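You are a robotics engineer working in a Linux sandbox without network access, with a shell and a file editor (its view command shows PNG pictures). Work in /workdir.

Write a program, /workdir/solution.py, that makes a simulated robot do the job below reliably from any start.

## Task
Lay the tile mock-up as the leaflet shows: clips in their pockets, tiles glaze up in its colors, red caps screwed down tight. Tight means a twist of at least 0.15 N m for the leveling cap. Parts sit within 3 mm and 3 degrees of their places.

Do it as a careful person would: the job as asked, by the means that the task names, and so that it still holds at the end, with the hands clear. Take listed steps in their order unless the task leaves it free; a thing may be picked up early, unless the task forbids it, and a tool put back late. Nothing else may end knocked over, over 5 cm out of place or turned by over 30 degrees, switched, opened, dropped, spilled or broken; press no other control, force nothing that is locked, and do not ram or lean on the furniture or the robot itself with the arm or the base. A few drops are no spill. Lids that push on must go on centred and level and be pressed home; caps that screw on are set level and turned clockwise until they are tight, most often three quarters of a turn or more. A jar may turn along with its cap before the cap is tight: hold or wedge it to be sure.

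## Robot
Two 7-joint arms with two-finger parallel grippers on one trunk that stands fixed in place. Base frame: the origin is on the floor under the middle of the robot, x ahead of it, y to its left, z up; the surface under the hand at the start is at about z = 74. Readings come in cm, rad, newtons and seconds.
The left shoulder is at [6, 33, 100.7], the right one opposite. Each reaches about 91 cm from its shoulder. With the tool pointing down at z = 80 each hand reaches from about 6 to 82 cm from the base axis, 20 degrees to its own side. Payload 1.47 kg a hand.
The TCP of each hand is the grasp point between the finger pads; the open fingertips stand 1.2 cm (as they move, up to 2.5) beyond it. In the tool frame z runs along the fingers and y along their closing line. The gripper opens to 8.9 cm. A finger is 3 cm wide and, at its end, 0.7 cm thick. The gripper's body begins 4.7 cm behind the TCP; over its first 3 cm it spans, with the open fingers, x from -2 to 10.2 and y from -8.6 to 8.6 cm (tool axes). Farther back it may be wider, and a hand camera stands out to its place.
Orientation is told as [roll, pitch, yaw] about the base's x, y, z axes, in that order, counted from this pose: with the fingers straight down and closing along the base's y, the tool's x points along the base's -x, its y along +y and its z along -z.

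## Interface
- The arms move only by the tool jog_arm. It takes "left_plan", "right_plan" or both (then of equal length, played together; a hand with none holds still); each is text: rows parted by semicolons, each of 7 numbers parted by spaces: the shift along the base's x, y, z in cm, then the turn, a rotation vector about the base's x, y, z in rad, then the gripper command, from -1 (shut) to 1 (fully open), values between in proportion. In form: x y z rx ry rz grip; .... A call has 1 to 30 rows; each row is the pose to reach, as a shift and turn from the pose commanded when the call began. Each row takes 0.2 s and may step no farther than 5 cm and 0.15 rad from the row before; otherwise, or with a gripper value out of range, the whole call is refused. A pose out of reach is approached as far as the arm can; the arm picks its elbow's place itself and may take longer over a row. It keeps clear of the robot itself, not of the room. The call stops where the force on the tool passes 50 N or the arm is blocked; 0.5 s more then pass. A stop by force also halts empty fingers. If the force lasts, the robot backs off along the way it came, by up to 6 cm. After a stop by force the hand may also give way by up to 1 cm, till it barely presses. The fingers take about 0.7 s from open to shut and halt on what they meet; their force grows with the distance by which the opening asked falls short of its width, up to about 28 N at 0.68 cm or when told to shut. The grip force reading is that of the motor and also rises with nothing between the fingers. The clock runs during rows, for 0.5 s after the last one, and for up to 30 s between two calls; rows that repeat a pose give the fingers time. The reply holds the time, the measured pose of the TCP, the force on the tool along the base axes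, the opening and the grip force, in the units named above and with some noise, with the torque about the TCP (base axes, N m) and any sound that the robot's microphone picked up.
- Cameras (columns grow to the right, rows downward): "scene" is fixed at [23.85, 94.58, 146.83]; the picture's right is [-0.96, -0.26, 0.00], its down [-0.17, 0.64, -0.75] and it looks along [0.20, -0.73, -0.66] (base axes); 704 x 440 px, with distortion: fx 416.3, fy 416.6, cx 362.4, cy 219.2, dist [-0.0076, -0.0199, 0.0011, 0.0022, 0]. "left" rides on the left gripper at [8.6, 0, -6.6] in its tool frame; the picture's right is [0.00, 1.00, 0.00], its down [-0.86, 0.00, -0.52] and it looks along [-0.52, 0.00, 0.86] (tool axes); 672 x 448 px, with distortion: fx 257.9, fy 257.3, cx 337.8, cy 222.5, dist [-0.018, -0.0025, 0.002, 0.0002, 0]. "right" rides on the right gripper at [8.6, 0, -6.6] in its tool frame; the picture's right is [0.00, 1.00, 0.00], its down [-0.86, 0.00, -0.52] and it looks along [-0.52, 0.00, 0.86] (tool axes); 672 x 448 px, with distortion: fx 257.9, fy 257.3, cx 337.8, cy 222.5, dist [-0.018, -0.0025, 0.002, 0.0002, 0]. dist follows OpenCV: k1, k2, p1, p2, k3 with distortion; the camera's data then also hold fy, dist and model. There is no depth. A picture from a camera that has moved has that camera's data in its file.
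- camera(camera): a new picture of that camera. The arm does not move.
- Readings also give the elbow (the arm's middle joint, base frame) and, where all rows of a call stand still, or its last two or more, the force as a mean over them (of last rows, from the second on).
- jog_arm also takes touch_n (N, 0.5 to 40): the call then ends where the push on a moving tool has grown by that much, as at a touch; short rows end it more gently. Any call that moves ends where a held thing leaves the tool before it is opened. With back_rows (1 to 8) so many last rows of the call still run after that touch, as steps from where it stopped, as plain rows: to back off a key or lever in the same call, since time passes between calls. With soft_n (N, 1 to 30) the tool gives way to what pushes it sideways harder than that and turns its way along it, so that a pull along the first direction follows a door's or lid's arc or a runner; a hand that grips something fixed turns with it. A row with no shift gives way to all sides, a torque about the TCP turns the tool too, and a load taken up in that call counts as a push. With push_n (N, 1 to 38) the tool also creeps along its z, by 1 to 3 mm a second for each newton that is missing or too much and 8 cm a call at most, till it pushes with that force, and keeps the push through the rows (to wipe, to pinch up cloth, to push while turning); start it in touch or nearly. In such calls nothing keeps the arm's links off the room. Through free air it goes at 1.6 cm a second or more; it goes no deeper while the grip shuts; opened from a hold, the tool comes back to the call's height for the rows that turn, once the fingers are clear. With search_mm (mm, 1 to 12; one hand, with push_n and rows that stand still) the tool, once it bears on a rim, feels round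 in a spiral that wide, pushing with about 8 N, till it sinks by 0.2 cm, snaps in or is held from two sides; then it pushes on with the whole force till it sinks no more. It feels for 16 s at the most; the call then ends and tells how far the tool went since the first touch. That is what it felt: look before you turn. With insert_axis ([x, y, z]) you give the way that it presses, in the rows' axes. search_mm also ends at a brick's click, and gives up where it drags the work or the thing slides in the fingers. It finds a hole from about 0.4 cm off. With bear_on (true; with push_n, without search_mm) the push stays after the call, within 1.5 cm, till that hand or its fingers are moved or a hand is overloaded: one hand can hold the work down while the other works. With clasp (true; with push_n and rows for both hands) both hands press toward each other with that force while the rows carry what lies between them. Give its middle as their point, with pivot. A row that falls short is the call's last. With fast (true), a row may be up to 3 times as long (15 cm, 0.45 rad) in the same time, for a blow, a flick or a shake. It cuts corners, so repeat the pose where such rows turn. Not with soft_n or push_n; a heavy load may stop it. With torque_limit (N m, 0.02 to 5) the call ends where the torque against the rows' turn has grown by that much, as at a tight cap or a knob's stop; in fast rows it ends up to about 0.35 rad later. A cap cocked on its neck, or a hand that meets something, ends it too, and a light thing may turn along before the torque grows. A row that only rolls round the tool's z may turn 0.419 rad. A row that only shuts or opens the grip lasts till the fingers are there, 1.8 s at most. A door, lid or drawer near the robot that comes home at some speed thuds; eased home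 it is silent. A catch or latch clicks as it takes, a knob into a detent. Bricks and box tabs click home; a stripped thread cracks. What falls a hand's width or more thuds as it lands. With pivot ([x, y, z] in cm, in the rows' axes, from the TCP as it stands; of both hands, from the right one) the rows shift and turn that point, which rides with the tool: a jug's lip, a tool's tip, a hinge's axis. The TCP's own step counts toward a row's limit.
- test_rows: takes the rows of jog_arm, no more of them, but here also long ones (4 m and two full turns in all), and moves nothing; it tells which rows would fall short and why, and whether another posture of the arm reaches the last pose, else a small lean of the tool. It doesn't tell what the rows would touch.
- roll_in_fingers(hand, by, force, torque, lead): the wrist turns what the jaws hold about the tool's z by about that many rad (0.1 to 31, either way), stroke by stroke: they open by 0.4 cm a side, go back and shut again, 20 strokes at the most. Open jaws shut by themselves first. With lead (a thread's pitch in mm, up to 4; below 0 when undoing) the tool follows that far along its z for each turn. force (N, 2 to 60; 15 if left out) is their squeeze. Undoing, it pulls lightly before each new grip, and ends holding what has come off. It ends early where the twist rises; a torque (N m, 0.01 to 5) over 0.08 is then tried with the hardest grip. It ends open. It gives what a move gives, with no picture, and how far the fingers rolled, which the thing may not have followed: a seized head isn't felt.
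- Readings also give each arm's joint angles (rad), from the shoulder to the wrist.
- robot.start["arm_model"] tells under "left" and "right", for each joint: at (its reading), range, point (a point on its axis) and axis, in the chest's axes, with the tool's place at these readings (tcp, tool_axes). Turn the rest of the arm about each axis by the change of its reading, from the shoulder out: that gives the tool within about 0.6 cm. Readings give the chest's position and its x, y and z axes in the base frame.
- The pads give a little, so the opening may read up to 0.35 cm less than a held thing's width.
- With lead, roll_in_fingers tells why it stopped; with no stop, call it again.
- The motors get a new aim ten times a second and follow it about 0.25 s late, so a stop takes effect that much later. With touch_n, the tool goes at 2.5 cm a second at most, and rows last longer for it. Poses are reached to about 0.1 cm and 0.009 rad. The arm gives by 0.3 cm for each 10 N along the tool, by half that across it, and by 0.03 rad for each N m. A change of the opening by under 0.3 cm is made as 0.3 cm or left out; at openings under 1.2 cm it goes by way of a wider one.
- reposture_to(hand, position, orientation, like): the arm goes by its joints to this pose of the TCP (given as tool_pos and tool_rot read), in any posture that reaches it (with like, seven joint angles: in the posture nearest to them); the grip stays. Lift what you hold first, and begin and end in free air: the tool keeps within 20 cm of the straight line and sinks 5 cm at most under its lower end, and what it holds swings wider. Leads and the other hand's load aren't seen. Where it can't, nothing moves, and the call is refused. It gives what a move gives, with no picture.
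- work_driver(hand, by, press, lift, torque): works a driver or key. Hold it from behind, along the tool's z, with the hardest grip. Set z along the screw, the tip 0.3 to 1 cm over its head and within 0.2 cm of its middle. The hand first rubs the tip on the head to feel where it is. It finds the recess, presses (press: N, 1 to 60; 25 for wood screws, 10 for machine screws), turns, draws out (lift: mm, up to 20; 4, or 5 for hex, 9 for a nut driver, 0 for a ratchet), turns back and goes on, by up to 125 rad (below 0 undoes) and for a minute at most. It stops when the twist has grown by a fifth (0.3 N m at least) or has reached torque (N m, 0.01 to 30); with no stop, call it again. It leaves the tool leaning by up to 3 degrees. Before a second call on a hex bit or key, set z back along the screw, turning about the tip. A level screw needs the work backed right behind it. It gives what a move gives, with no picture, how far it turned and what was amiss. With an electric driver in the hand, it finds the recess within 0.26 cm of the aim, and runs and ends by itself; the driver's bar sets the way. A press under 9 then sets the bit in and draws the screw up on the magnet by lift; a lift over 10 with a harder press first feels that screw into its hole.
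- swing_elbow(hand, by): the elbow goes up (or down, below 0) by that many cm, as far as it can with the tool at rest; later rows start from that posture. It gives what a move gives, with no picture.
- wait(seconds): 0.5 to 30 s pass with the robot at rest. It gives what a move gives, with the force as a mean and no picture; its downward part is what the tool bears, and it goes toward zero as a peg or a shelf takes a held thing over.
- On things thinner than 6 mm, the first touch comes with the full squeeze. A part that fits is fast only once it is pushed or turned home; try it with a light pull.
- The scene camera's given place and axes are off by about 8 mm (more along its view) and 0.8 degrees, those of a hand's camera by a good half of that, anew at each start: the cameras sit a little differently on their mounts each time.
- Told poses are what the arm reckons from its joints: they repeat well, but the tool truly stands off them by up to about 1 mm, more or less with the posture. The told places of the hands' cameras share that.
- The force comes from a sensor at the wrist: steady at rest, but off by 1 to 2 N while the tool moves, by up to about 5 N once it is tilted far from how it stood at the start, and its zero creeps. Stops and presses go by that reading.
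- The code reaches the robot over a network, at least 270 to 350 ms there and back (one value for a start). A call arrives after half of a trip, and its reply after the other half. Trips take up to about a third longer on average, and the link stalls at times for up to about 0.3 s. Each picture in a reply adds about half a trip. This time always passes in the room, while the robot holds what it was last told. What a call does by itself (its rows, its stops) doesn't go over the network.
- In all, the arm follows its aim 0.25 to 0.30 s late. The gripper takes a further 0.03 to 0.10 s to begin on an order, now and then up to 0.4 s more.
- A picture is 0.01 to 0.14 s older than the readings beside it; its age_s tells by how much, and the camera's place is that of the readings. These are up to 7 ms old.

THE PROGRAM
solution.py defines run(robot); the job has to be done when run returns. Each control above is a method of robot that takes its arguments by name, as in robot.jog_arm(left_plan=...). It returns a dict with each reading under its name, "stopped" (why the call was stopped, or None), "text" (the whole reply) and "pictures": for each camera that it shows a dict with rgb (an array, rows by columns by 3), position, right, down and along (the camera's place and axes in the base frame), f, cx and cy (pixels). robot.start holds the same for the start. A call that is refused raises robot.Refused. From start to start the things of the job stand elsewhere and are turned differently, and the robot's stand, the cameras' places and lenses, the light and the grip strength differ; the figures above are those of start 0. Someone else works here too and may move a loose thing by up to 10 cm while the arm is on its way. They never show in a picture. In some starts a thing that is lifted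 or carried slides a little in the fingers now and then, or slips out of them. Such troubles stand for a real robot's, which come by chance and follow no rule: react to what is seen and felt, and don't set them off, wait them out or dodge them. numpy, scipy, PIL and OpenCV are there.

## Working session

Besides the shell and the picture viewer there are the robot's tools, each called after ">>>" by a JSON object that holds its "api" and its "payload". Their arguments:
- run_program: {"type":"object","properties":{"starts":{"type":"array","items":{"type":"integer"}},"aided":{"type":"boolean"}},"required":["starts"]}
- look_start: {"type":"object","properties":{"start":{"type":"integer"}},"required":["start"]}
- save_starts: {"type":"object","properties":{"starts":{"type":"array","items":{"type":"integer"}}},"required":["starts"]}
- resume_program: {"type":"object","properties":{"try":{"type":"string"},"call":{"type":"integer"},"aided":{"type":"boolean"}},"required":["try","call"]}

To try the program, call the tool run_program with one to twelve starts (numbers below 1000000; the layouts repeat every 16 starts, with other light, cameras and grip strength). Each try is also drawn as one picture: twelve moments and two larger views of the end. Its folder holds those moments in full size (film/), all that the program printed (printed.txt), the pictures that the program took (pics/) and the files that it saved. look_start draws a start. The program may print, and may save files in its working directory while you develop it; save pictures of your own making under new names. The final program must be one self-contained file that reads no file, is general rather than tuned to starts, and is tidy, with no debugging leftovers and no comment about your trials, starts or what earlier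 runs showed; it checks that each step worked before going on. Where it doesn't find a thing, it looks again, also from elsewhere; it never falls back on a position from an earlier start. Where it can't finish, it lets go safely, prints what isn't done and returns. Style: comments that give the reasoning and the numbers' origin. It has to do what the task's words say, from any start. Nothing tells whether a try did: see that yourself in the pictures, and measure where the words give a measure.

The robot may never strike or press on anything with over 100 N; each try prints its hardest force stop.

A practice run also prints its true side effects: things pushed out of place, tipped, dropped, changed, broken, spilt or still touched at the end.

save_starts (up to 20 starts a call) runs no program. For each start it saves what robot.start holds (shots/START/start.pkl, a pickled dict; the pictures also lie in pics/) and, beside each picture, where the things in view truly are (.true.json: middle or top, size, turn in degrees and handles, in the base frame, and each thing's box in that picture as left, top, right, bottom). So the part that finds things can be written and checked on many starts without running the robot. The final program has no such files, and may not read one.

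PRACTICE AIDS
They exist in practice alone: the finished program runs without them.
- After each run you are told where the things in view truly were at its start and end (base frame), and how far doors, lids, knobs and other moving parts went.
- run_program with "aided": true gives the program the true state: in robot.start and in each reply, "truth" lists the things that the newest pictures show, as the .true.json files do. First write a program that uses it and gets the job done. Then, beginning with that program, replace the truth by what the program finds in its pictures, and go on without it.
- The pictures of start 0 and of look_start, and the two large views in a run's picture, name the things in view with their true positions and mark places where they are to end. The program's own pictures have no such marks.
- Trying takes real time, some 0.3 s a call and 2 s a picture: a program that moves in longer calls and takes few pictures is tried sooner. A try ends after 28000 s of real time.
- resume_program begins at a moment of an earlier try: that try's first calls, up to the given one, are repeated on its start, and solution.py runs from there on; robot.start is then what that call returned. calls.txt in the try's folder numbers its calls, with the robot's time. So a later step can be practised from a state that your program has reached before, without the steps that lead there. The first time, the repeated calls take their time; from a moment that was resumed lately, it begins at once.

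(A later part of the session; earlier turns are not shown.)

```bash
cd /workdir && cat src/b_stray.py src/c_motion.py
```

```text
# --------------------------------------------------------------------------------------
# Finding a part that has fallen, and so may lie anyhow and on anything
# --------------------------------------------------------------------------------------

TOPPLED = 1.0                       # tilted by more, a clip or a cap has fallen over


def box_skin(half, middle, spacing):
    """Rows of point, outward normal and area for the faces of a box."""
    rows = []
    for axis, side in product(range(3), (-1, 1)):
        counts = np.ceil(2 * np.array(half) / spacing).astype(int)
        counts[axis] = 1
        spans = [(2 * np.arange(n) + 1 - n) / n * size for n, size in zip(counts, half)]
        spans[axis] = [side * half[axis]]
        area = 4 * np.prod(half) / half[axis] / counts.prod()
        rows += [(*np.add(point, middle), *side * np.eye(3)[axis], area) for point in product(*spans)]
    return np.array(rows)


def skin(kind):
    """Rows of point, outward normal and area for the faces that have a part's colour."""
    if kind == "clip":
        stem = (CLIP_HEIGHT - PLATE_HEIGHT) / 2
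        return np.r_[box_skin((*PLATE_HALF, PLATE_HEIGHT / 2), PLATE_HEIGHT / 2 * UP, 0.6),
                     box_skin((*STEM_HALF, stem), (CLIP_HEIGHT - stem) * UP, 0.7)]
    if kind == "cap":
        outline = np.array([(CAP_BORE, 0), (CAP_BODY, 0), (CAP_FLANGE, 0), (CAP_FLANGE, CAP_RIM),
                            (CAP_BODY, CAP_CONE), (CAP_BODY, 1.4), (CAP_BODY, 2.05),
                            (CAP_BODY, CAP_HEIGHT), (CAP_BORE, CAP_HEIGHT)])
        return np.vstack([np.c_[circle(*(a + b) / 2, 16), circle(*unit(b - a)[::-1] * (1, -1), 16),
                                np.full(16, math.pi * (a + b)[0] * norm(b - a) / 16)]
                          for a, b in zip(outline, outline[1:])])
    faces = box_skin((TILE_HALF_LENGTH[kind], TILE_HALF_WIDTH, TILE_HEIGHT / 2),
                     TILE_HEIGHT / 2 * UP, 0.75)
    return faces[faces[:, 5] > 0]


def rest_attitudes(kind):
    """The turns in which a part comes to rest: upright, or on its rim and its top."""
    return {"clip": [(0, 0, 0), (1.97, 0, 0), (0, 1.81, 0)],
            "cap": [(0, 0, 0), (1.83, 0, 0), (math.pi, 0, 0)]}.get(kind, [(0, 0, 0)])


class Hunt:
    """The search for one part round a place, in views from several sides.

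    A pose scores by how much of the part's colour its outline takes in, less what else it
    takes in. Where known parts explain the colour, it counts neither way.
    """

    def __init__(self, kind, place, views, board, known, hidden):
        self.kind, self.table = kind, board.t[2] - BOARD_FLOOR
        self.middle = max(piece[:, 2].max() for piece in SHAPES[kind]) / 3 * UP
        self.skin = skin(kind) - (*self.middle, 0, 0, 0, 0)
        self.plans = [Plan(view, place[:2] - 19, place[:2] + 19, board.t[2], 0.14, hidden)
                      for view in views]
        self.evidence = [self.weigh(plan, board, known) for plan in self.plans]

    def weigh(self, plan, board, known):
        maps = colour_maps(plan, board, [piece for part in known for piece in part.pieces()])
        whites = ("white", "clip")
        kinds = whites if self.kind in whites else (self.kind,)
        explained = plan.covered(piece for part in known if part.kind in kinds
                                 for piece in part.pieces())
        evidence = 2 * maps[self.kind] - 1
        if self.kind in whites:     # the trim and the label are light, too
            x, y = np.moveaxis(abs(board.local(plan.points)[..., :2]), -1, 0)
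            rim = np.maximum(x - 15.3, y - 10.8)
            explained[(0 < rim) & ((rim < 1.0) | (rim < 2.8) & (x < LABEL_X))] = 1
        elif self.kind != "cap":    # glare
            evidence = np.minimum(evidence + maps["white"], 1)
        evidence[(grown(explained, 2) > 0) & (evidence > 0)] = 0
        return cv2.GaussianBlur(evidence * plan.seen, (0, 0), 1.2)

    def scores(self, middles, turns):
        """For each pose, the evidence within its outline and that outline's size."""
        matrices = turns.as_matrix().transpose(0, 2, 1)
        points, normals = self.skin[:, :3] @ matrices + middles[:, None], self.skin[:, 3:6] @ matrices
        # Faces of a clip that don't look up take on the colour of the ground.
        areas = self.skin[:, 6] * (ramp(normals[..., 2], 0.1, 0.4) if self.kind == "clip" else 1)
        total = size = 0
        for plan, evidence in zip(self.plans, self.evidence):
            rays = plan.view.pose.t - points
            angles = areas * np.maximum((rays * normals).sum(2), 0) / norm(rays) ** 3
            total = total + (angles * sample(evidence, plan.cells(points))).sum(1)
            size = size + angles.sum(1)
        sunk = np.maximum(self.table - 0.1 - points[..., 2].min(1), 0)
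        return total - sunk * size, size

    def candidates(self, count=2400):
        """Poses drawn at random over the part's colour, and then climbing to their peaks."""
        random = np.random.default_rng(0)
        middles = []
        for plan, evidence in zip(self.plans, self.evidence):
            spots = plan.points[cv2.blur(evidence, (5, 5)) > 0.3]
            if len(spots):
                spots = spots[random.integers(len(spots), size=count // len(self.plans))]
                rays = plan.view.pose.t - spots
                middles.append(spots + rays / rays[:, 2:] * random.uniform(-1, 2.5, (len(spots), 1)))
        if not middles:
            return []
        middles = np.vstack(middles)
        turns = (Rotation.from_rotvec(random.uniform(-math.pi, math.pi, (len(middles), 1)) * UP)
                 * Rotation.from_rotvec(random.choice(rest_attitudes(self.kind), len(middles))))
        score, _ = self.scores(middles, turns)
        # A far corner moves as much by a turn as by a shift.
        turn_step = np.array([0.5, 0.5, 1]) / norm(self.skin[:, :3]).max()
        for keep, step in zip(np.geomspace(120, 12, 28).astype(int), np.geomspace(0.8, 0.03, 28)):
            best = np.argsort(-score)[:keep]
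            parents = np.repeat(best, 12)
            noise = random.normal(0, step, (len(parents), 6)) * (random.random((len(parents), 6)) < 0.6)
            noise[::12] = 0
            middles = middles[parents] + noise[:, :3]
            turns = Rotation.from_rotvec(noise[:, 3:] * turn_step) * turns[parents]
            score, size = self.scores(middles, turns)
            best = score.reshape(-1, 12).argmax(1) + 12 * np.arange(len(best))
            middles, turns, score, size = middles[best], turns[best], score[best], size[best]
        return [Part(self.kind, Pose(middles[i], turns[i].as_matrix()) * Pose(-self.middle),
                     score[i] / size[i]) for i in np.argsort(-score)]

    def refined(self, part):
        """An upright part fitted to its edges, which also tell whether it is really there."""
        if part.pose.tilt > TOPPLED:
            return part
        sights = [plan.sight for plan in self.plans]
        turns = (0, math.pi / 2) if self.kind == "clip" else (0,)
        fit = max((fit_part(sights, Part(self.kind, part.pose * Pose.level(0, 0, 0, yaw)),
                            (0.5, 0.5, 0.5, 0.2, 0.2, 0.2), (8, 5, 3, 2)) for yaw in turns),
                  key=lambda fit: fit.share)
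        total, size = self.scores(fit.pose(self.middle)[None], Rotation.from_matrix(fit.pose.R[None]))
        return Part(self.kind, fit.pose, float(ramp(total[0] / size[0], -0.2, 0.4)) * fit.share)

    def part(self):
        """The part that suits the views best, or None."""
        best = max(map(self.refined, self.candidates()[:6]), key=lambda part: part.score, default=None)
        return best if best and best.score > 0.45 else None

# --------------------------------------------------------------------------------------
# Moving the arms
# --------------------------------------------------------------------------------------

DOWN = np.diag([-1.0, 1.0, -1.0])   # the tool's axes at roll = pitch = yaw = 0
FULL_OPENING = 8.9
# From the arm's model: the last joint lies 24.7 cm behind the TCP and 7.6 cm off the
# wrist's centre, and the forearm's own axis is cranked against the line from the elbow.
HAND_LENGTH, WRIST_OFFSET, UPPER_ARM, FOREARM, CRANK = 24.7, 7.6, 29.8, 35.1, 0.22
ARM_SPAN = UPPER_ARM + FOREARM - 1.6
MOST_TWIST = 2.45                   # the last joint ends at 3.05; the rest is the elbow's play
CARRY = 6.0                         # clears a cap on the board, which stands 5.1 cm high


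# A way to hold a part: its pose in the tool's frame, its width between the fingers, and how
# much worse that is than the best way.
Hold = namedtuple("Hold", "kind pose width cost")


class Setback(Exception):
    """A step didn't work; the caller looks again and tries anew."""


class Short(Setback):
    """The arm hasn't reached a pose."""


class Lost(Setback):
    def __init__(self, kind, arm):
        super().__init__(f"the {kind} slipped out of the {arm.side} hand")
        self.kind, self.arm, self.place = kind, arm, arm.pose.t


def tool_pose(position, yaw, lean=0.0):
    """The tool pointing down, then leant about its closing line so that its camera rises."""
    return Pose(position, turn(yaw * UP) @ turn((0, lean, 0)) @ DOWN)


def lean_of(tool):
    return math.asin(np.clip(tool.R[2, 0], -1, 1))


class Obstacle:
    """A box on a pose, or with a radius an upright cylinder."""

    def __init__(self, pose, half_x, half_y, height, radius=0.0):
        self.pose, self.radius = pose * Pose((0, 0, height / 2)), radius
        self.half = np.array([half_x, half_y, height / 2])

    def distance(self, points):
        outside = np.maximum(np.abs(self.pose.local(points)) - self.half, 0)
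        return np.hypot(np.maximum(norm(outside[..., :2]) - self.radius, 0), outside[..., 2])


def part_obstacles(part):
    if part.kind == "clip":
        return [Obstacle(part.pose, *PLATE_HALF, PLATE_HEIGHT),
                Obstacle(part.pose, *STEM_HALF, CLIP_HEIGHT)]
    if part.kind == "cap":
        return [Obstacle(part.pose, 0, 0, 0.5, CAP_FLANGE),
                Obstacle(part.pose, 0, 0, CAP_HEIGHT, CAP_BODY)]
    return [Obstacle(part.pose, TILE_HALF_LENGTH[part.kind], TILE_HALF_WIDTH, TILE_HEIGHT)]


def leaflet_obstacle(pose):
    """A block behind the sheet, thick enough to take in the stand."""
    return Obstacle(pose * SHEET * Pose((9, 0, -1)), 9, SHEET_WIDTH / 2, SHEET_HEIGHT + 1)


def clearance(spheres, obstacles):
    """The least gap between spheres (rows of x, y, z, radius) and obstacles."""
    return min((float((obstacle.distance(spheres[..., :3]) - spheres[..., 3]).min())
                for obstacle in obstacles), default=math.inf)


def finger_spheres(tool, opening):
    """Points round the fingers' square ends, and spheres up their length."""
    tip = finger_length(opening)
    spheres = np.array([(x * (1.5 - radius), side * (opening / 2 + out), tip - back, radius)
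                        for back, out, radius in ((0, 0, 0), (0, 0.75, 0), (0.9, 0.4, 0.4),
                                                  (1.7, 0.5, 0.5), (2.5, 0.6, 0.6), (3.4, 0.7, 0.7))
                        for x in (-1, -0.5, 0, 0.5, 1) for side in (-1, 1)])
    return carried(tool, spheres)


def part_spheres(kind):
    """Points all over a part's surface, about 1.3 cm apart at the most."""
    points = []
    for piece in SHAPES[kind]:
        low, high = piece.min(0), piece.max(0)
        grid = product(*(np.linspace(a, b, 2 + int((b - a) / 1.3)) for a, b in zip(low, high)))
        points += list(piece if kind == "cap" else grid)
    return np.c_[points, np.zeros(len(points))]


def carried(pose, spheres):
    return np.c_[pose(spheres[:, :3]), spheres[:, 3]]


class Arm:
    def __init__(self, robot, side):
        self.robot, self.side = robot, side
        self.sign = 1 if side == "left" else -1
        chest = Pose(robot.start["chest position"], np.array(robot.start["chest axes"], float).T)
        self.shoulder = chest(robot.start["arm_model"][side]["point"][1])
        self.camera = Camera()
        self.camera_offsets = []        # the camera's told pose on the tool, for each picture
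        self.read(robot.start)
        self.aim = self.pose            # the commanded pose, from which rows are counted
        self.asked_opening = self.opening
        self.load = None                # the Hold on what the fingers carry

    def read(self, reply):
        self.reply = reply
        angles = Rotation.from_euler("xyz", reply[self.side + "_tool_rot"])
        self.pose = Pose(reply[self.side + "_tool_pos"], angles.as_matrix() @ DOWN)
        self.opening = reply[self.side + "_width"]
        self.force = np.array(reply[self.side + "_force"])
        return reply

    def view(self, reply=None):
        picture = (reply or self.robot.camera(camera=self.side))["pictures"][self.side]
        # The tool's reading comes in steps of up to 1 mm and the camera's doesn't, so the
        # tool's pose is taken from the camera's, by the mean of their offsets.
        told = told_pose(picture)
        self.camera_offsets.append(self.pose.inverse() * told)
        self.pose = told * mean_pose(self.camera_offsets).inverse()
        load = Part(self.load.kind, self.pose * self.load.pose).pieces() if self.load else ()
        return View(picture, self.camera, self.pose, self.opening, load)

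    # ---- what the arm can do ----

    def bearing(self, position):
        return math.atan2(position[1] - self.shoulder[1], position[0] - self.shoulder[0])

    def twist(self, tool):
        """The tool's yaw from where its camera faces away from the shoulder.

        That is the middle of the last joint's range.
        """
        return wrap(tool.yaw - self.bearing(tool.t) - math.pi)

    def twisted(self, position, twist, lean=0.0):
        return tool_pose(position, self.bearing(position) + math.pi + twist, lean)

    def wrist(self, tool):
        """The last joint, the wrist's centre and the forearm's direction, with the elbow up."""
        joint = tool((0, 0, -HAND_LENGTH))
        forearm = joint - self.shoulder
        for _ in range(3):      # the wrist's offset lies in one plane with forearm and tool
            centre = joint - WRIST_OFFSET * unit(tool.R @ (forearm @ tool.R * (1, 1, 0)))
            span, line = norm(centre - self.shoulder), unit(centre - self.shoulder)
            cosine = (span ** 2 + FOREARM ** 2 - UPPER_ARM ** 2) / (2 * span * FOREARM)
            dip = math.acos(min(1.0, cosine)) + CRANK
            forearm = line * math.cos(dip) + unit(line * line[2] - UP) * math.sin(dip)
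        return joint, centre, forearm

    def spare_reach(self, tool):
        """How many cm the arm has to spare at a pose; below 0 where it can't take it."""
        _, centre, forearm = self.wrist(tool)
        x, y, _ = forearm @ tool.R
        span, twist = norm(centre - self.shoulder), self.twist(tool)
        # Nearer than 17 cm the arm is folded up, and a wrist that gets straight flips over.
        last_joint = twist + wrap(math.atan2(y, x) - twist)
        if (max(abs(last_joint), abs(twist)) > MOST_TWIST or span < 17
                or math.hypot(x, y) < 0.15 or abs(last_joint - twist) > 1.3):
            return -math.inf
        return ARM_SPAN - span

    def strain(self):
        """How far the arm has drifted from its elbow-up posture: 1 at the joints' ends."""
        joints = self.reply[self.side + "_joint angles"]
        return max(abs(joints[0]), abs(joints[2]), abs(joints[4])) / 3.05

    def spheres(self, tool, opening):
        """The hand above the fingers, its camera, the wrist and the forearm as spheres."""
        tip, half = finger_length(opening), opening / 2
        hand = np.array([(0, half + 1.4, tip - 5.6, 1.8), (0, -half - 1.4, tip - 5.6, 1.8),
                         (0, half + 1.5, -7.5, 2.7), (0, -half - 1.5, -7.5, 2.7),
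                         (8.6, 0, -6.9, 2.5), (6, 0, -10.5, 2.5), (-4.5, 0, -13, 3.0),
                         (0, 0, -10, 5.2), (0, 0, -15, 5.2), (0, 0, -20, 5.2)])
        joint, centre, _ = self.wrist(tool)
        back = unit(self.shoulder - centre)
        arm = np.array([joint, centre, centre + 9 * back, centre + 18 * back])
        return np.r_[carried(tool, hand), np.c_[arm, [6.5] * 4]]

    # ---- moves ----

    def call(self, control, **arguments):
        try:
            return self.read(control(**arguments))
        except self.robot.Refused as refusal:
            raise Setback(f"refused: {refusal}") from refusal

    def play(self, poses, openings, **options):
        """Runs rows through the poses. Returns the reply."""
        rows = []
        for pose, opening in zip(poses, openings):
            grip = np.clip(2 * opening / FULL_OPENING - 1, -1, 1)
            row = (*(pose.t - self.aim.t), *turn_vector(pose.R @ self.aim.R.T), grip)
            rows.append(" ".join(f"{value:.4f}" for value in row))
        reply = self.call(self.robot.jog_arm, **{self.side + "_plan": ";".join(rows)}, **options)
        self.asked_opening = openings[-1]
        # Where a call ends early or falls short, the robot counts on from where it is.
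        arrived = not reply["stopped"] and self.is_at(poses[-1]) and "push_n" not in options
        self.aim = poses[-1] if arrived else self.pose
        return reply

    def is_at(self, pose):
        """Within about twice what the joints' steps leave over."""
        return (norm(pose.t - self.pose.t) < 0.25
                and norm(turn_vector(pose.R @ self.pose.R.T)) < 0.018)

    def line(self, goal, step, start=None):
        """Poses from the aim to the goal, each within a row's limits of the one before."""
        start = start or self.aim
        shift, rotation = goal.t - start.t, turn_vector(goal.R @ start.R.T)
        count = max(1, math.ceil(norm(shift) / step), math.ceil(norm(rotation) / 0.146))
        return [Pose(start.t + shift * k, turn(rotation * k) @ start.R)
                for k in np.arange(1, count + 1) / count]

    def follow(self, poses, opening=None, exact=True):
        """Moves through free air."""
        opening = self.asked_opening if opening is None else opening
        ahead = list(poses)
        while ahead:
            # 20 rows keep a call's turn under half a turn, where a rotation vector wraps.
            rows = [row for start, goal in zip([self.aim] + ahead, ahead)
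                    for row in self.line(goal, 4.5, start)]
            rows, ahead = rows[:20], rows[20:]
            stopped = self.play(rows, [opening] * len(rows))["stopped"]
            self.check_load()
            if stopped:
                raise Setback(f"{self.side} arm stopped: {stopped}")
        if exact and not self.is_at(poses[-1]):
            rows = self.line(poses[-1], 3)[:20]
            self.play(rows, [opening] * len(rows))
            self.check_load()
            if not self.is_at(poses[-1]):
                raise Short(f"{self.side} arm falls short of {poses[-1].t.round(1)}")

    def move(self, goal, opening=None, step=3.0):
        self.follow(self.line(goal, step), opening)

    def feel(self, goal, step=0.5, expected=0.0):
        """Moves slowly toward the goal. Returns whether it was stopped by a touch.

        The force reading is off by up to 2 N on the move, so a touch is 5 N, and counts only
        if it comes twice at one place or within the expected distance of the goal.
        """
        stop = None
        for _ in range(5):
            rows = self.line(goal, max(step, norm(goal.t - self.aim.t) / 29))[:30]
            stopped = self.play(rows, [self.asked_opening] * len(rows), touch_n=5)["stopped"]
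            self.check_load()
            if not stopped:
                return False
            if norm(self.pose.t - goal.t) < expected or (
                    stop is not None and norm(self.pose.t - stop) < 0.15):
                break
            stop = self.pose.t
        return True

    def check_load(self):
        """The pads give by up to 0.35 cm, but empty fingers shut all the way."""
        if self.load is not None and self.opening < max(0.15, self.load.width - 0.6):
            kind, self.load = self.load.kind, None
            raise Lost(kind, self)

    def reposture(self, tool):
        """Goes to a pose near the shoulder by the joints, ending with the elbow up."""
        like = [-self.sign * self.bearing(tool.t), -0.56, 0, 2.5, 0, 1.2, self.sign * self.twist(tool)]
        self.call(self.robot.reposture_to, hand=self.side, position=tool.t.tolist(), like=like,
                  orientation=Rotation.from_matrix(tool.R @ DOWN).as_euler("xyz").tolist())
        self.aim = tool if self.is_at(tool) else self.pose
        self.check_load()

    def set_opening(self, opening):
        self.play([self.aim], [opening])

    def route(self, goal, obstacles, opening):
        """Rows to the goal that keep the hand, and what it holds, off the obstacles.

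        The twist runs evenly, so the last joint stays in its range. Where the straight
        way is barred, the hand draws back toward the robot.
        """
        joint = self.sign * self.reply[self.side + "_joint angles"][6]
        start = np.r_[self.aim.t, joint + wrap(self.twist(self.aim) - joint), lean_of(self.aim)]
        end = np.r_[goal.t, self.twist(goal), lean_of(goal)]

        def gap(tool):
            spheres = [self.spheres(tool, opening), finger_spheres(tool, opening)]
            if self.load is not None:
                spheres.append(carried(tool * self.load.pose, part_spheres(self.load.kind)))
            return clearance(np.vstack(spheres), obstacles)

        least = min(1.5, gap(self.aim) - 0.2, gap(goal) - 0.2)
        for back in (None, 0, 5, 10, 15, 20, 28):
            stops = [start, end]
            if back is not None:
                x = min(start[0], end[0]) - back
                stops[1:1] = [np.r_[x, start[1:]], np.r_[x, end[1:]]]
            poses = []
            for a, b in zip(stops, stops[1:]):
                swing = abs(b[3] - a[3] + self.bearing(b) - self.bearing(a))
                count = max(1, math.ceil(norm(b[:3] - a[:3]) / 4),
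                            math.ceil(math.hypot(swing, b[4] - a[4]) / 0.14))
                while True:     # the bearing runs unevenly along a line near the shoulder
                    leg = [self.twisted(s[:3], *s[3:]) for s in np.linspace(a, b, count + 1)]
                    if all(norm(turn_vector(p.R @ q.R.T)) < 0.145 for p, q in zip(leg, leg[1:])):
                        break
                    count += 1
                poses += leg[1:]
            if min(map(gap, poses)) > least:
                return poses[:-1] + [goal]
        raise Setback(f"no clear way for the {self.side} arm")
```

```bash
cd /workdir && cat src/d_setup.py src/e_plan.py
```

```text
# --------------------------------------------------------------------------------------
# Knowing where things are
# --------------------------------------------------------------------------------------

BOARD_SPREAD = (0.3, 0.3, 0.04, 0, 0, 0.01)     # the arm's own error is about 1 mm at the most


class Bench:
    """The two arms and what is known of the things on the table."""

    def __init__(self, robot):
        self.robot = robot
        self.arms = [Arm(robot, side) for side in ("left", "right")]
        self.scene = Camera()
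        self.board = self.leaflet = None
        self.loose = []             # parts on the table
        self.laid = []              # parts in their places, with poses in the board's frame
        self.table_top = []         # points that are known to lie on the table

    @property
    def table(self):
        return TABLE_GUESS if self.board is None else self.board.t[2] - BOARD_FLOOR

    def laid_parts(self):
        return [Part(part.kind, self.board * part.pose) for part in self.laid]

    def tall_obstacles(self):
        return [] if self.leaflet is None else [leaflet_obstacle(self.leaflet)]

    def board_obstacle(self):
        foot = self.board * Pose((0, (BOARD_FRONT + BOARD_BACK) / 2, -BOARD_FLOOR))
        return Obstacle(foot, BOARD_X, (BOARD_BACK - BOARD_FRONT) / 2, BOARD_FLOOR + RIB_HEIGHT)

    def low_obstacles(self, but=None):
        parts = [part for part in self.loose if part is not but] + self.laid_parts()
        return [obstacle for part in parts for obstacle in part_obstacles(part)]

    # ---- going places ----

    def park(self, arm):
        """Beside its shoulder's line, high up, where the other hand never needs to be."""
        place = np.r_[arm.shoulder[:2] + (30, 9 * arm.sign), self.table + 24]
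        goal = arm.twisted(place, np.clip(arm.twist(arm.aim), -1, 1))
        try:
            if norm(arm.aim.t - place) > 1:
                self.rise(arm)
                arm.follow(arm.route(goal, self.tall_obstacles(), arm.asked_opening))
        except Short:
            if norm(arm.pose.t - place) > 12:
                arm.follow(arm.line(Pose(place, arm.pose.R), 4), exact=False)
        if norm(arm.aim.t - place) > 1 or arm.strain() > 0.25:
            arm.reposture(goal)

    def rise(self, arm):
        goal = self.above(arm.aim, arm.opening, arm.load)
        if goal.t[2] > arm.aim.t[2] + 0.5:
            arm.move(goal)

    def above(self, tool, opening, load=None):
        """Straight over a pose, where fingers and load pass over all but the leaflet."""
        lowest = finger_spheres(tool, opening)[:, 2].min()
        if load is not None:
            lowest = min(lowest, (tool * load.pose)(SHAPES[load.kind][0])[:, 2].min())
        return tool.shifted(max(0.0, self.table + CARRY - lowest) * UP)

    def travel(self, arm, goal, opening=None):
        for other in self.arms:
            if other is not arm or arm.strain() > 0.7:
                self.park(other)
        self.rise(arm)
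        widest = arm.opening if opening is None else max(arm.opening, opening)
        arm.follow(arm.route(goal, self.tall_obstacles(), widest), opening)

    def can_hover(self, arm, tool, opening=FULL_OPENING, margin=1.0):
        return (arm.spare_reach(tool) > 0
                and clearance(arm.spheres(tool, opening), self.tall_obstacles()) > margin)

    def look_from(self, arm, position, twist, lean):
        """A view from there, or from nearer the shoulder if reach or the leaflet ask for it."""
        position = np.array(position, float)
        for _ in range(25):
            tool = arm.twisted(position, twist, lean)
            if self.can_hover(arm, tool, margin=3):
                self.travel(arm, tool, None if arm.load else FULL_OPENING)
                return arm.view()
            position[:2] += 0.04 * (arm.shoulder - position)[:2]
        raise Setback(f"the {arm.side} hand finds no place to look from")

    def look_round(self, place):
        """Views of a place from three sides, by the arm that is nearer to it."""
        arm = min(self.arms, key=lambda arm: norm(place - arm.shoulder) + 99 * bool(arm.load))
        way = 1 if arm.twist(arm.aim) < 0 else -1
        far = float(ramp(norm((place - arm.shoulder)[:2]), 60, 80))
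        position = np.r_[place[:2], self.table + 13]
        return [self.look_from(arm, position, way * twist, lean)
                for twist, lean in ((-1.8, 0.1), (0.0, 0.1 + 0.5 * far), (1.8, 0.1))]

    def lookouts(self):
        """Poses to search the table from, as (arm, position, twist, lean), the best first.

        A lean of 0.55 turns the camera straight down.
        """
        for radius, bearing, height, twist, lean in (
                (45, 0.0, 28, 0.0, 0.65), (33, 0.0, 22, 0.0, 0.2), (45, -0.2, 26, 2.2, 0.0),
                (64, 0.0, 20, 0.0, 0.55), (50, 0.35, 22, -0.8, 0.45), (52, -0.55, 22, 0.8, 0.45),
                (32, -0.8, 20, -1.2, 0.45), (66, -0.35, 18, -0.7, 0.55), (35, 0.5, 20, 1.0, 0.45)):
            for arm in self.arms:
                angle = arm.sign * bearing
                place = arm.shoulder[:2] + radius * np.array([math.cos(angle), math.sin(angle)])
                yield arm, np.r_[place, self.table + height], -arm.sign * twist, lean

    # ---- the board and the leaflet ----

    def spot_board(self, view):
        """Searches one view for the board, and takes its pose if the edges bear it out."""
        floor = self.table + BOARD_FLOOR
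        _, pose = search_board(view, floor, self.laid)
        if pose is None:
            return False
        spread = (1, 1, 0.04, 0, 0, 0.03) if view.camera.calibrated else (1, 1, 1, 0.02, 0.02, 0.03)
        fit = fit_board(view, pose, spread, self.laid, reaches=(8, 4, 3, 2))
        # A false match, or the board turned about, bears out 15 % to 70 % of the edges.
        if fit.share < 0.75 or fit.count < 60:
            return False
        self.board = Pose.level(*fit.pose.t[:2], floor, fit.pose.yaw)
        return True

    def find_board(self, views=()):
        if any(map(self.spot_board, views)):
            return
        if self.board is not None:
            for arm, twist in product(self.arms, (0.0, 1.5)):
                position = np.r_[self.board.t[:2], self.table + 24]
                if self.spot_board(self.look_from(arm, position, twist, 0.5)):
                    return
        if not any(self.spot_board(self.look_from(*lookout)) for lookout in self.lookouts()):
            raise Setback("the board isn't to be seen")

    def refit_board(self, view):
        """The board's pose as this view has it, which takes up the arm's own error there.

        None if the board isn't where it was.
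        """
        fit = fit_board(view, self.board, BOARD_SPREAD, self.laid)
        # In its place the board bears out 70 % or more of its edges, once moved under 50 %.
        if fit.share < 0.58 or fit.count < 15:
            return None
        self.board = Pose.level(*fit.pose.t[:2], self.board.t[2], fit.pose.yaw)
        return fit.pose

    def find_leaflet(self, views):
        """Takes the best match among the views; a true one scores 0.45 to 0.9."""
        score, pose = max((search_leaflet([view], self.table) for view in views),
                          key=lambda found: found[0])
        if score > 0.4:
            self.leaflet = pose
        return score > 0.4

    def calibrate_hand(self, arm):
        """Looks at the board from all round and feels its floor, to learn the camera's mount."""
        views = []
        way = 1 if arm.twist(arm.aim) < 0 else -1
        for twist, lean, height, shift in ((-1.9, 0.1, 17, (-4, 4)), (-0.9, 0.4, 14, (-7, 9)),
                                           (0.3, 0.3, 17, (-1, 2)), (1.3, 0.35, 13, (-6, 3))):
            position = np.r_[self.board.t[:2] + np.multiply(shift, (1, arm.sign)),
                             self.table + height]
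            views.append(self.look_from(arm, position, way * twist, lean))
        board = calibrate(views, self.board, 1.0)
        if board is None:
            self.find_board(views[::-1])
            return False
        self.board = board
        # The shut fingers are 3 by 1.4 cm and fit into any cell.
        spot = min((board((x, y, 0)) for row in ROWS for _, x, y in row if abs(x) < 10),
                   key=lambda point: norm(point - arm.shoulder))
        tool = min((tool_pose(spot + finger_length(0) * UP, board.yaw + k * math.pi)
                    for k in (0, 1)), key=lambda pose: abs(arm.twist(pose)))
        self.travel(arm, tool.shifted(CARRY * UP), 0.0)
        touched = arm.feel(tool.shifted(-0.6 * UP), 0.25)
        floor = arm.pose.t[2] - finger_length(0)
        self.rise(arm)
        # Had the board been moved meanwhile, the fingers might have met a rib.
        view = arm.view()
        fit = fit_board(view, board, (0.3, 0.3, 0.3, 0, 0, 0.01))
        if not touched or fit.share < 0.7 or norm((fit.pose.t - board.t)[:2]) > 0.6:
            self.find_board([view])
            return False
        board = calibrate(views, Pose.level(*board.t[:2], floor, board.yaw), 0.02)
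        if board is None:
            return False
        self.board = board
        arm.camera.wood = np.median([wood_tint(view, board) for view in views], 0)
        return True

    def study_leaflet(self):
        """Looks at the whole sheet with a calibrated camera. Returns that view."""
        x, y, _ = (self.leaflet or self.board.shifted((20, 0, 0))).t
        for (back, height, lean), arm in product(
                ((18, 34, 0.9), (18, 36, 0.8), (24, 36, 0.8), (30, 36, 0.7)), self.arms):
            tool = tool_pose((x - back, y, self.table + height), math.pi, lean)
            if self.can_hover(arm, tool, margin=3):
                self.travel(arm, tool, FULL_OPENING)
                view = arm.view()
                if self.find_leaflet([view]):
                    return view
        raise Setback("the leaflet isn't to be seen")

    # ---- the loose parts ----

    def note(self, view):
        """Brings the loose parts up to date with a view. Returns those that it shows."""
        hidden = [piece for part in self.laid_parts() for piece in part.pieces()]
        search = Search(view, self.board, self.table, hidden + leaflet_pieces(self.leaflet))
        self.loose = [part for part in self.loose if not search.is_gone(part)]
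        board = self.board_obstacle()
        shown = [part for part in search.parts(self.loose) if board.distance(part.pose.t) > 0]
        for part in shown:
            rivals = [old for old in self.loose if overlap(old, part)]
            # A fit is the surer the nearer it was seen; a part may also have been moved.
            if part.score > 0.8 and part.distance < 45 or all(
                    part.score - part.distance / 100 > old.score - old.distance / 100 - 0.1
                    or part.kind == old.kind and part.distance < 22 for old in rivals):
                self.loose = [old for old in self.loose if old not in rivals] + [part]
            if part.score > 0.8 and part.kind != "clip":    # a clip may be a false find
                self.table_top += list(part.pieces()[0][:, :2])
        return [part for part in shown if part in self.loose]

    def missing(self, least_score=0.7):
        """The kinds of which fewer parts are known than the leaflet lists."""
        known = [part.kind for part in self.laid + self.loose if part.score > least_score]
        return [kind for kind, count in STOCK.items() if known.count(kind) < count]

    def survey(self, kinds=STOCK):
        """Searches the table from one lookout after another, till these kinds are all found."""
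        for lookout in self.lookouts():
            if not set(kinds) & set(self.missing()):
                return
            self.note(self.look_from(*lookout))

    def set_up(self):
        start = self.robot.start
        views = [arm.view(start) for arm in self.arms] + [View(start["pictures"]["scene"], self.scene)]
        self.find_leaflet(views)
        self.find_board(views)
        for arm in self.arms:
            if arm.strain() > 0.25:
                self.park(arm)
            if not any(self.calibrate_hand(arm) for _ in range(4)):
                raise Setback(f"the {arm.side} camera can't be calibrated")
        self.study_leaflet()
        self.table_top += list(self.board(box(BOARD_X, BOARD_BACK, 0, 0))[:, :2])
        self.survey()


# --------------------------------------------------------------------------------------
# Choosing how to take a part and put it down
# --------------------------------------------------------------------------------------

RELEASE = 0.8                       # the fingers open by this much to let go
ROUGH = 2.0                         # the cost of a hold that only serves to bring a part nearer
MOST_DROP = 0.85                    # a finger is too thick for a joint, so a tile falls a little

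# Where a hand stands to take or leave a part, and how far above its place it must let go.
Stance = namedtuple("Stance", "cost tool drop")
Move = namedtuple("Move", "cost arm hold part target")


def list_holds(kind):
    """The ways to hold a part from above, the best first. Leaning adds to the reach."""
    # Each: the tool's yaw on the part, the width, the height of the fingers' lowest corner
    # over the part's underside, the shifts off its middle, and the cost.
    if kind == "clip":
        grips = [(0.0, 2 * STEM_HALF[1], 1.8, (0,), 0.0)]
        grips += [(yaw, 2 * STEM_HALF[0], 1.8, (0,), ROUGH) for yaw in (1.3, math.pi / 2, 1.84)]
    elif kind == "cap":
        grips = [(0.0, 2 * CAP_BODY, 1.0, (0,), 0.0)]
    elif TILE_HALF_LENGTH[kind] > 5:
        grips = [(0.0, 2 * TILE_HALF_WIDTH, tip, (0, 1, -1, 2, -2, 3.5, -3.5), cost)
                 for tip, cost in ((0.15, 0.0), (0.4, 0.2))]
    else:
        grips = [(math.pi / 2, 2 * TILE_HALF_LENGTH[kind], 0.15, (0, 0.8, -0.8), 0.0),
                 (0.0, 2 * TILE_HALF_WIDTH, 0.15, (0, 1.5, -1.5), 0.2)]
    holds = []
    for (yaw, width, tip, shifts, cost), lean in product(grips, (0, 0.12, 0.25, 0.4, 0.55, 0.7, 0.85)):
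        if tip == 0.4 and lean > 0.25:
            continue
        # The more they lean, the more the fingers take a tile with one corner only.
        if kind in TILE_HALF_LENGTH:
            pinch = -1.5 * min(1, lean / 0.7), 0, finger_length(width)
        else:
            pinch = 0, 0, finger_length(width) - 0.6
        tool = tool_pose((0, 0, 0), yaw, lean)
        height = tip + tool(pinch)[2] - tool((-1.5, 0, finger_length(width)))[2]
        if kind not in TILE_HALF_LENGTH:
            height -= 0.9 * math.sin(lean)      # that corner stands beside the part, so lower
        for shift in shifts:
            place = turn(yaw * UP) @ (shift, 0, height) - tool(pinch)
            holds.append(Hold(kind, tool.shifted(place).inverse(), width,
                              cost + 2 * lean + 0.25 * abs(shift)))
    return sorted(holds, key=lambda hold: hold.cost)


HOLDS = {kind: list_holds(kind) for kind in STOCK}


def alike(kind, pose):
    """The poses in which a part is the same as in this one."""
    count = 16 if kind == "cap" else 2
    return [pose * Pose.level(0, 0, 0, 2 * math.pi * k / count) for k in range(count)]


def wide_opening(hold):
    """The opening to come down round a part with."""
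    return min(FULL_OPENING, hold.width + (1.6 if hold.kind in TILE_HALF_LENGTH else 2.2))


class Planner:
    def __init__(self, bench):
        self.bench = bench

    def near(self, position, but=None):
        """The obstacles that a hand at work there could meet."""
        bench = self.bench
        return [obstacle for obstacle in bench.low_obstacles(but) + [bench.board_obstacle()]
                if obstacle.distance(position) < 14]

    def has_room(self, arm, tool, opening):
        """Whether the arm reaches a pose and the one above it, with the hand clear of all."""
        if arm.spare_reach(tool) < 0 or arm.spare_reach(tool.shifted(CARRY * UP)) < 0:
            return False
        spheres = arm.spheres(tool, opening)
        return (spheres[:, 2] - spheres[:, 3]).min() > self.bench.table + 1 and clearance(
            np.r_[spheres, finger_spheres(tool, opening)], self.bench.tall_obstacles()) > 0.5

    def to_take(self, arm, hold, part):
        """The best Stance to take a part with this hold, or None."""
        stances, opening = [], wide_opening(hold)
        for pose in alike(part.kind, part.pose):
            tool = pose * hold.pose.inverse()
            if self.has_room(arm, tool, opening):
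                obstacles = self.near(pose.t, part)
                gap = clearance(np.r_[finger_spheres(tool, opening), finger_spheres(tool, hold.width),
                                      arm.spheres(tool, opening)], obstacles)
                if gap > 0.15:
                    cost = 0.1 * abs(arm.twist(tool)) + float(ramp(gap, 0.6, 0.0))
                    stances.append(Stance(cost, tool, 0.0))
        return min(stances, key=lambda stance: stance.cost, default=None)

    def to_leave(self, arm, hold, target, but=None, screwing=False):
        """The best Stance to leave a part at a pose, or None."""
        stances, opening = [], hold.width + RELEASE
        for pose in alike(hold.kind, target):
            tool = pose * hold.pose.inverse()
            if not self.has_room(arm, tool, opening):
                continue
            obstacles = self.near(pose.t, but)
            fingers = np.r_[finger_spheres(tool, hold.width), finger_spheres(tool, opening)]
            # The fingers' ends may come near a neighbour's top; the rest needs more room.
            spheres = np.r_[fingers, arm.spheres(tool, opening)]
            spheres[spheres[:, 3] > 0, 3] += 0.2
            drops = np.arange(0, MOST_DROP, 0.04) if hold.kind in TILE_HALF_LENGTH else [0.0]
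            drop = next((drop for drop in drops
                         if clearance(spheres + (0, 0, drop, 0), obstacles) > 0.06), None)
            if drop is not None:
                # Screwing turns the tool clockwise, so it begins on the other side.
                cost = 0.1 * abs(arm.twist(tool) - screwing) + drop + 4 * max(0.0, drop - 0.7)
                stances.append(Stance(cost, tool, drop))
        return min(stances, key=lambda stance: stance.cost, default=None)

    def holds_for(self, kind, target):
        """(cost, arm, hold) of the ways to bring a part into its place on the board."""
        ways = []
        for arm, hold in product(self.bench.arms, HOLDS[kind]):
            # A cap is screwed on with the tool along its stem.
            if hold.cost > {"cap": 0, "clip": ROUGH - 0.1}.get(kind, math.inf):
                continue
            stance = self.to_leave(arm, hold, target, screwing=kind == "cap")
            if stance:
                ways.append((hold.cost + stance.cost, arm, hold))
        return sorted(ways, key=lambda way: way[0])

    def direct(self, parts, target, ways):
        """The best Move of one of the parts straight into its place, or None."""
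        best = None
        for (cost, arm, hold), part in product(ways, parts):
            cost += 2 * (1 - min(part.score, 0.9))
            if best is None or cost < best.cost:
                stance = self.to_take(arm, hold, part)
                if stance and (best is None or cost + stance.cost < best.cost):
                    best = Move(cost + stance.cost, arm, hold, part, target)
        return best

    def is_free(self, part, but, margin):
        """Whether a part would lie well within the table and clear of everything."""
        bench = self.bench
        edge = cv2.convexHull(np.float32(bench.table_top))
        spheres = carried(part.pose, part_spheres(part.kind))
        return (clearance(spheres, self.near(part.pose.t, but) + bench.tall_obstacles()) > margin
                and all(cv2.pointPolygonTest(edge, (float(x), float(y)), True) > -1
                        for x, y, _ in part.pieces()[0]))

    def free_places(self, kind, near, but=None, margin=2.0):
        """Poses on the table where a part could be put, the nearest first."""
        bench = self.bench
        low, high = np.min(bench.table_top, 0), np.max(bench.table_top, 0)
        spots = np.array([(x, y, bench.table) for x in np.arange(low[0] + 2, high[0], 2.0)
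                          for y in np.arange(low[1] + 2, high[1], 2.0)])
        room = min(SHAPES[kind][0][:, :2].max(0)) + margin
        for obstacle in bench.low_obstacles(but) + bench.tall_obstacles() + [bench.board_obstacle()]:
            spots = spots[obstacle.distance(spots) > room]
        for spot in spots[np.argsort(norm(spots - near))]:
            for yaw in np.radians(np.arange(0, 180, 180 if kind == "cap" else 30)):
                part = Part(kind, Pose.level(*spot, yaw))
                if self.is_free(part, but, margin):
                    yield part

    def best_takes(self, part):
        """For each arm the best two ways to take a part, as (cost, arm, hold)."""
        takes = []
        for arm in self.bench.arms:
            stances = ((hold, self.to_take(arm, hold, part)) for hold in HOLDS[part.kind])
            takes += islice(((hold.cost + stance.cost, arm, hold)
                             for hold, stance in stances if stance), 2)
        return sorted(takes, key=lambda take: take[0])

    def relay(self, parts, target, ways):
        """A Move to a place on the table from where one of the ways leads on, or None."""
        onward = [way for way in ways if way[0] < ways[0][0] + 0.5][:6]
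        choices = [(takes, part) for part in parts if (takes := self.best_takes(part))]
        for takes, part in sorted(choices, key=lambda c: c[0][0][0] + 2 * (1 - c[1].score)):
            for stop in self.free_places(part.kind, (part.pose.t + target.t) / 2, part):
                if not any(arm.spare_reach(arm.twisted(stop.pose.t, 0)) > 2 for _, arm, _ in onward):
                    continue
                for cost, arm, hold in takes:
                    if self.to_leave(arm, hold, stop.pose, part) and any(
                            self.to_take(arm, hold, stop) for _, arm, hold in onward):
                        return Move(cost, arm, hold, part, stop.pose)
        return None
```

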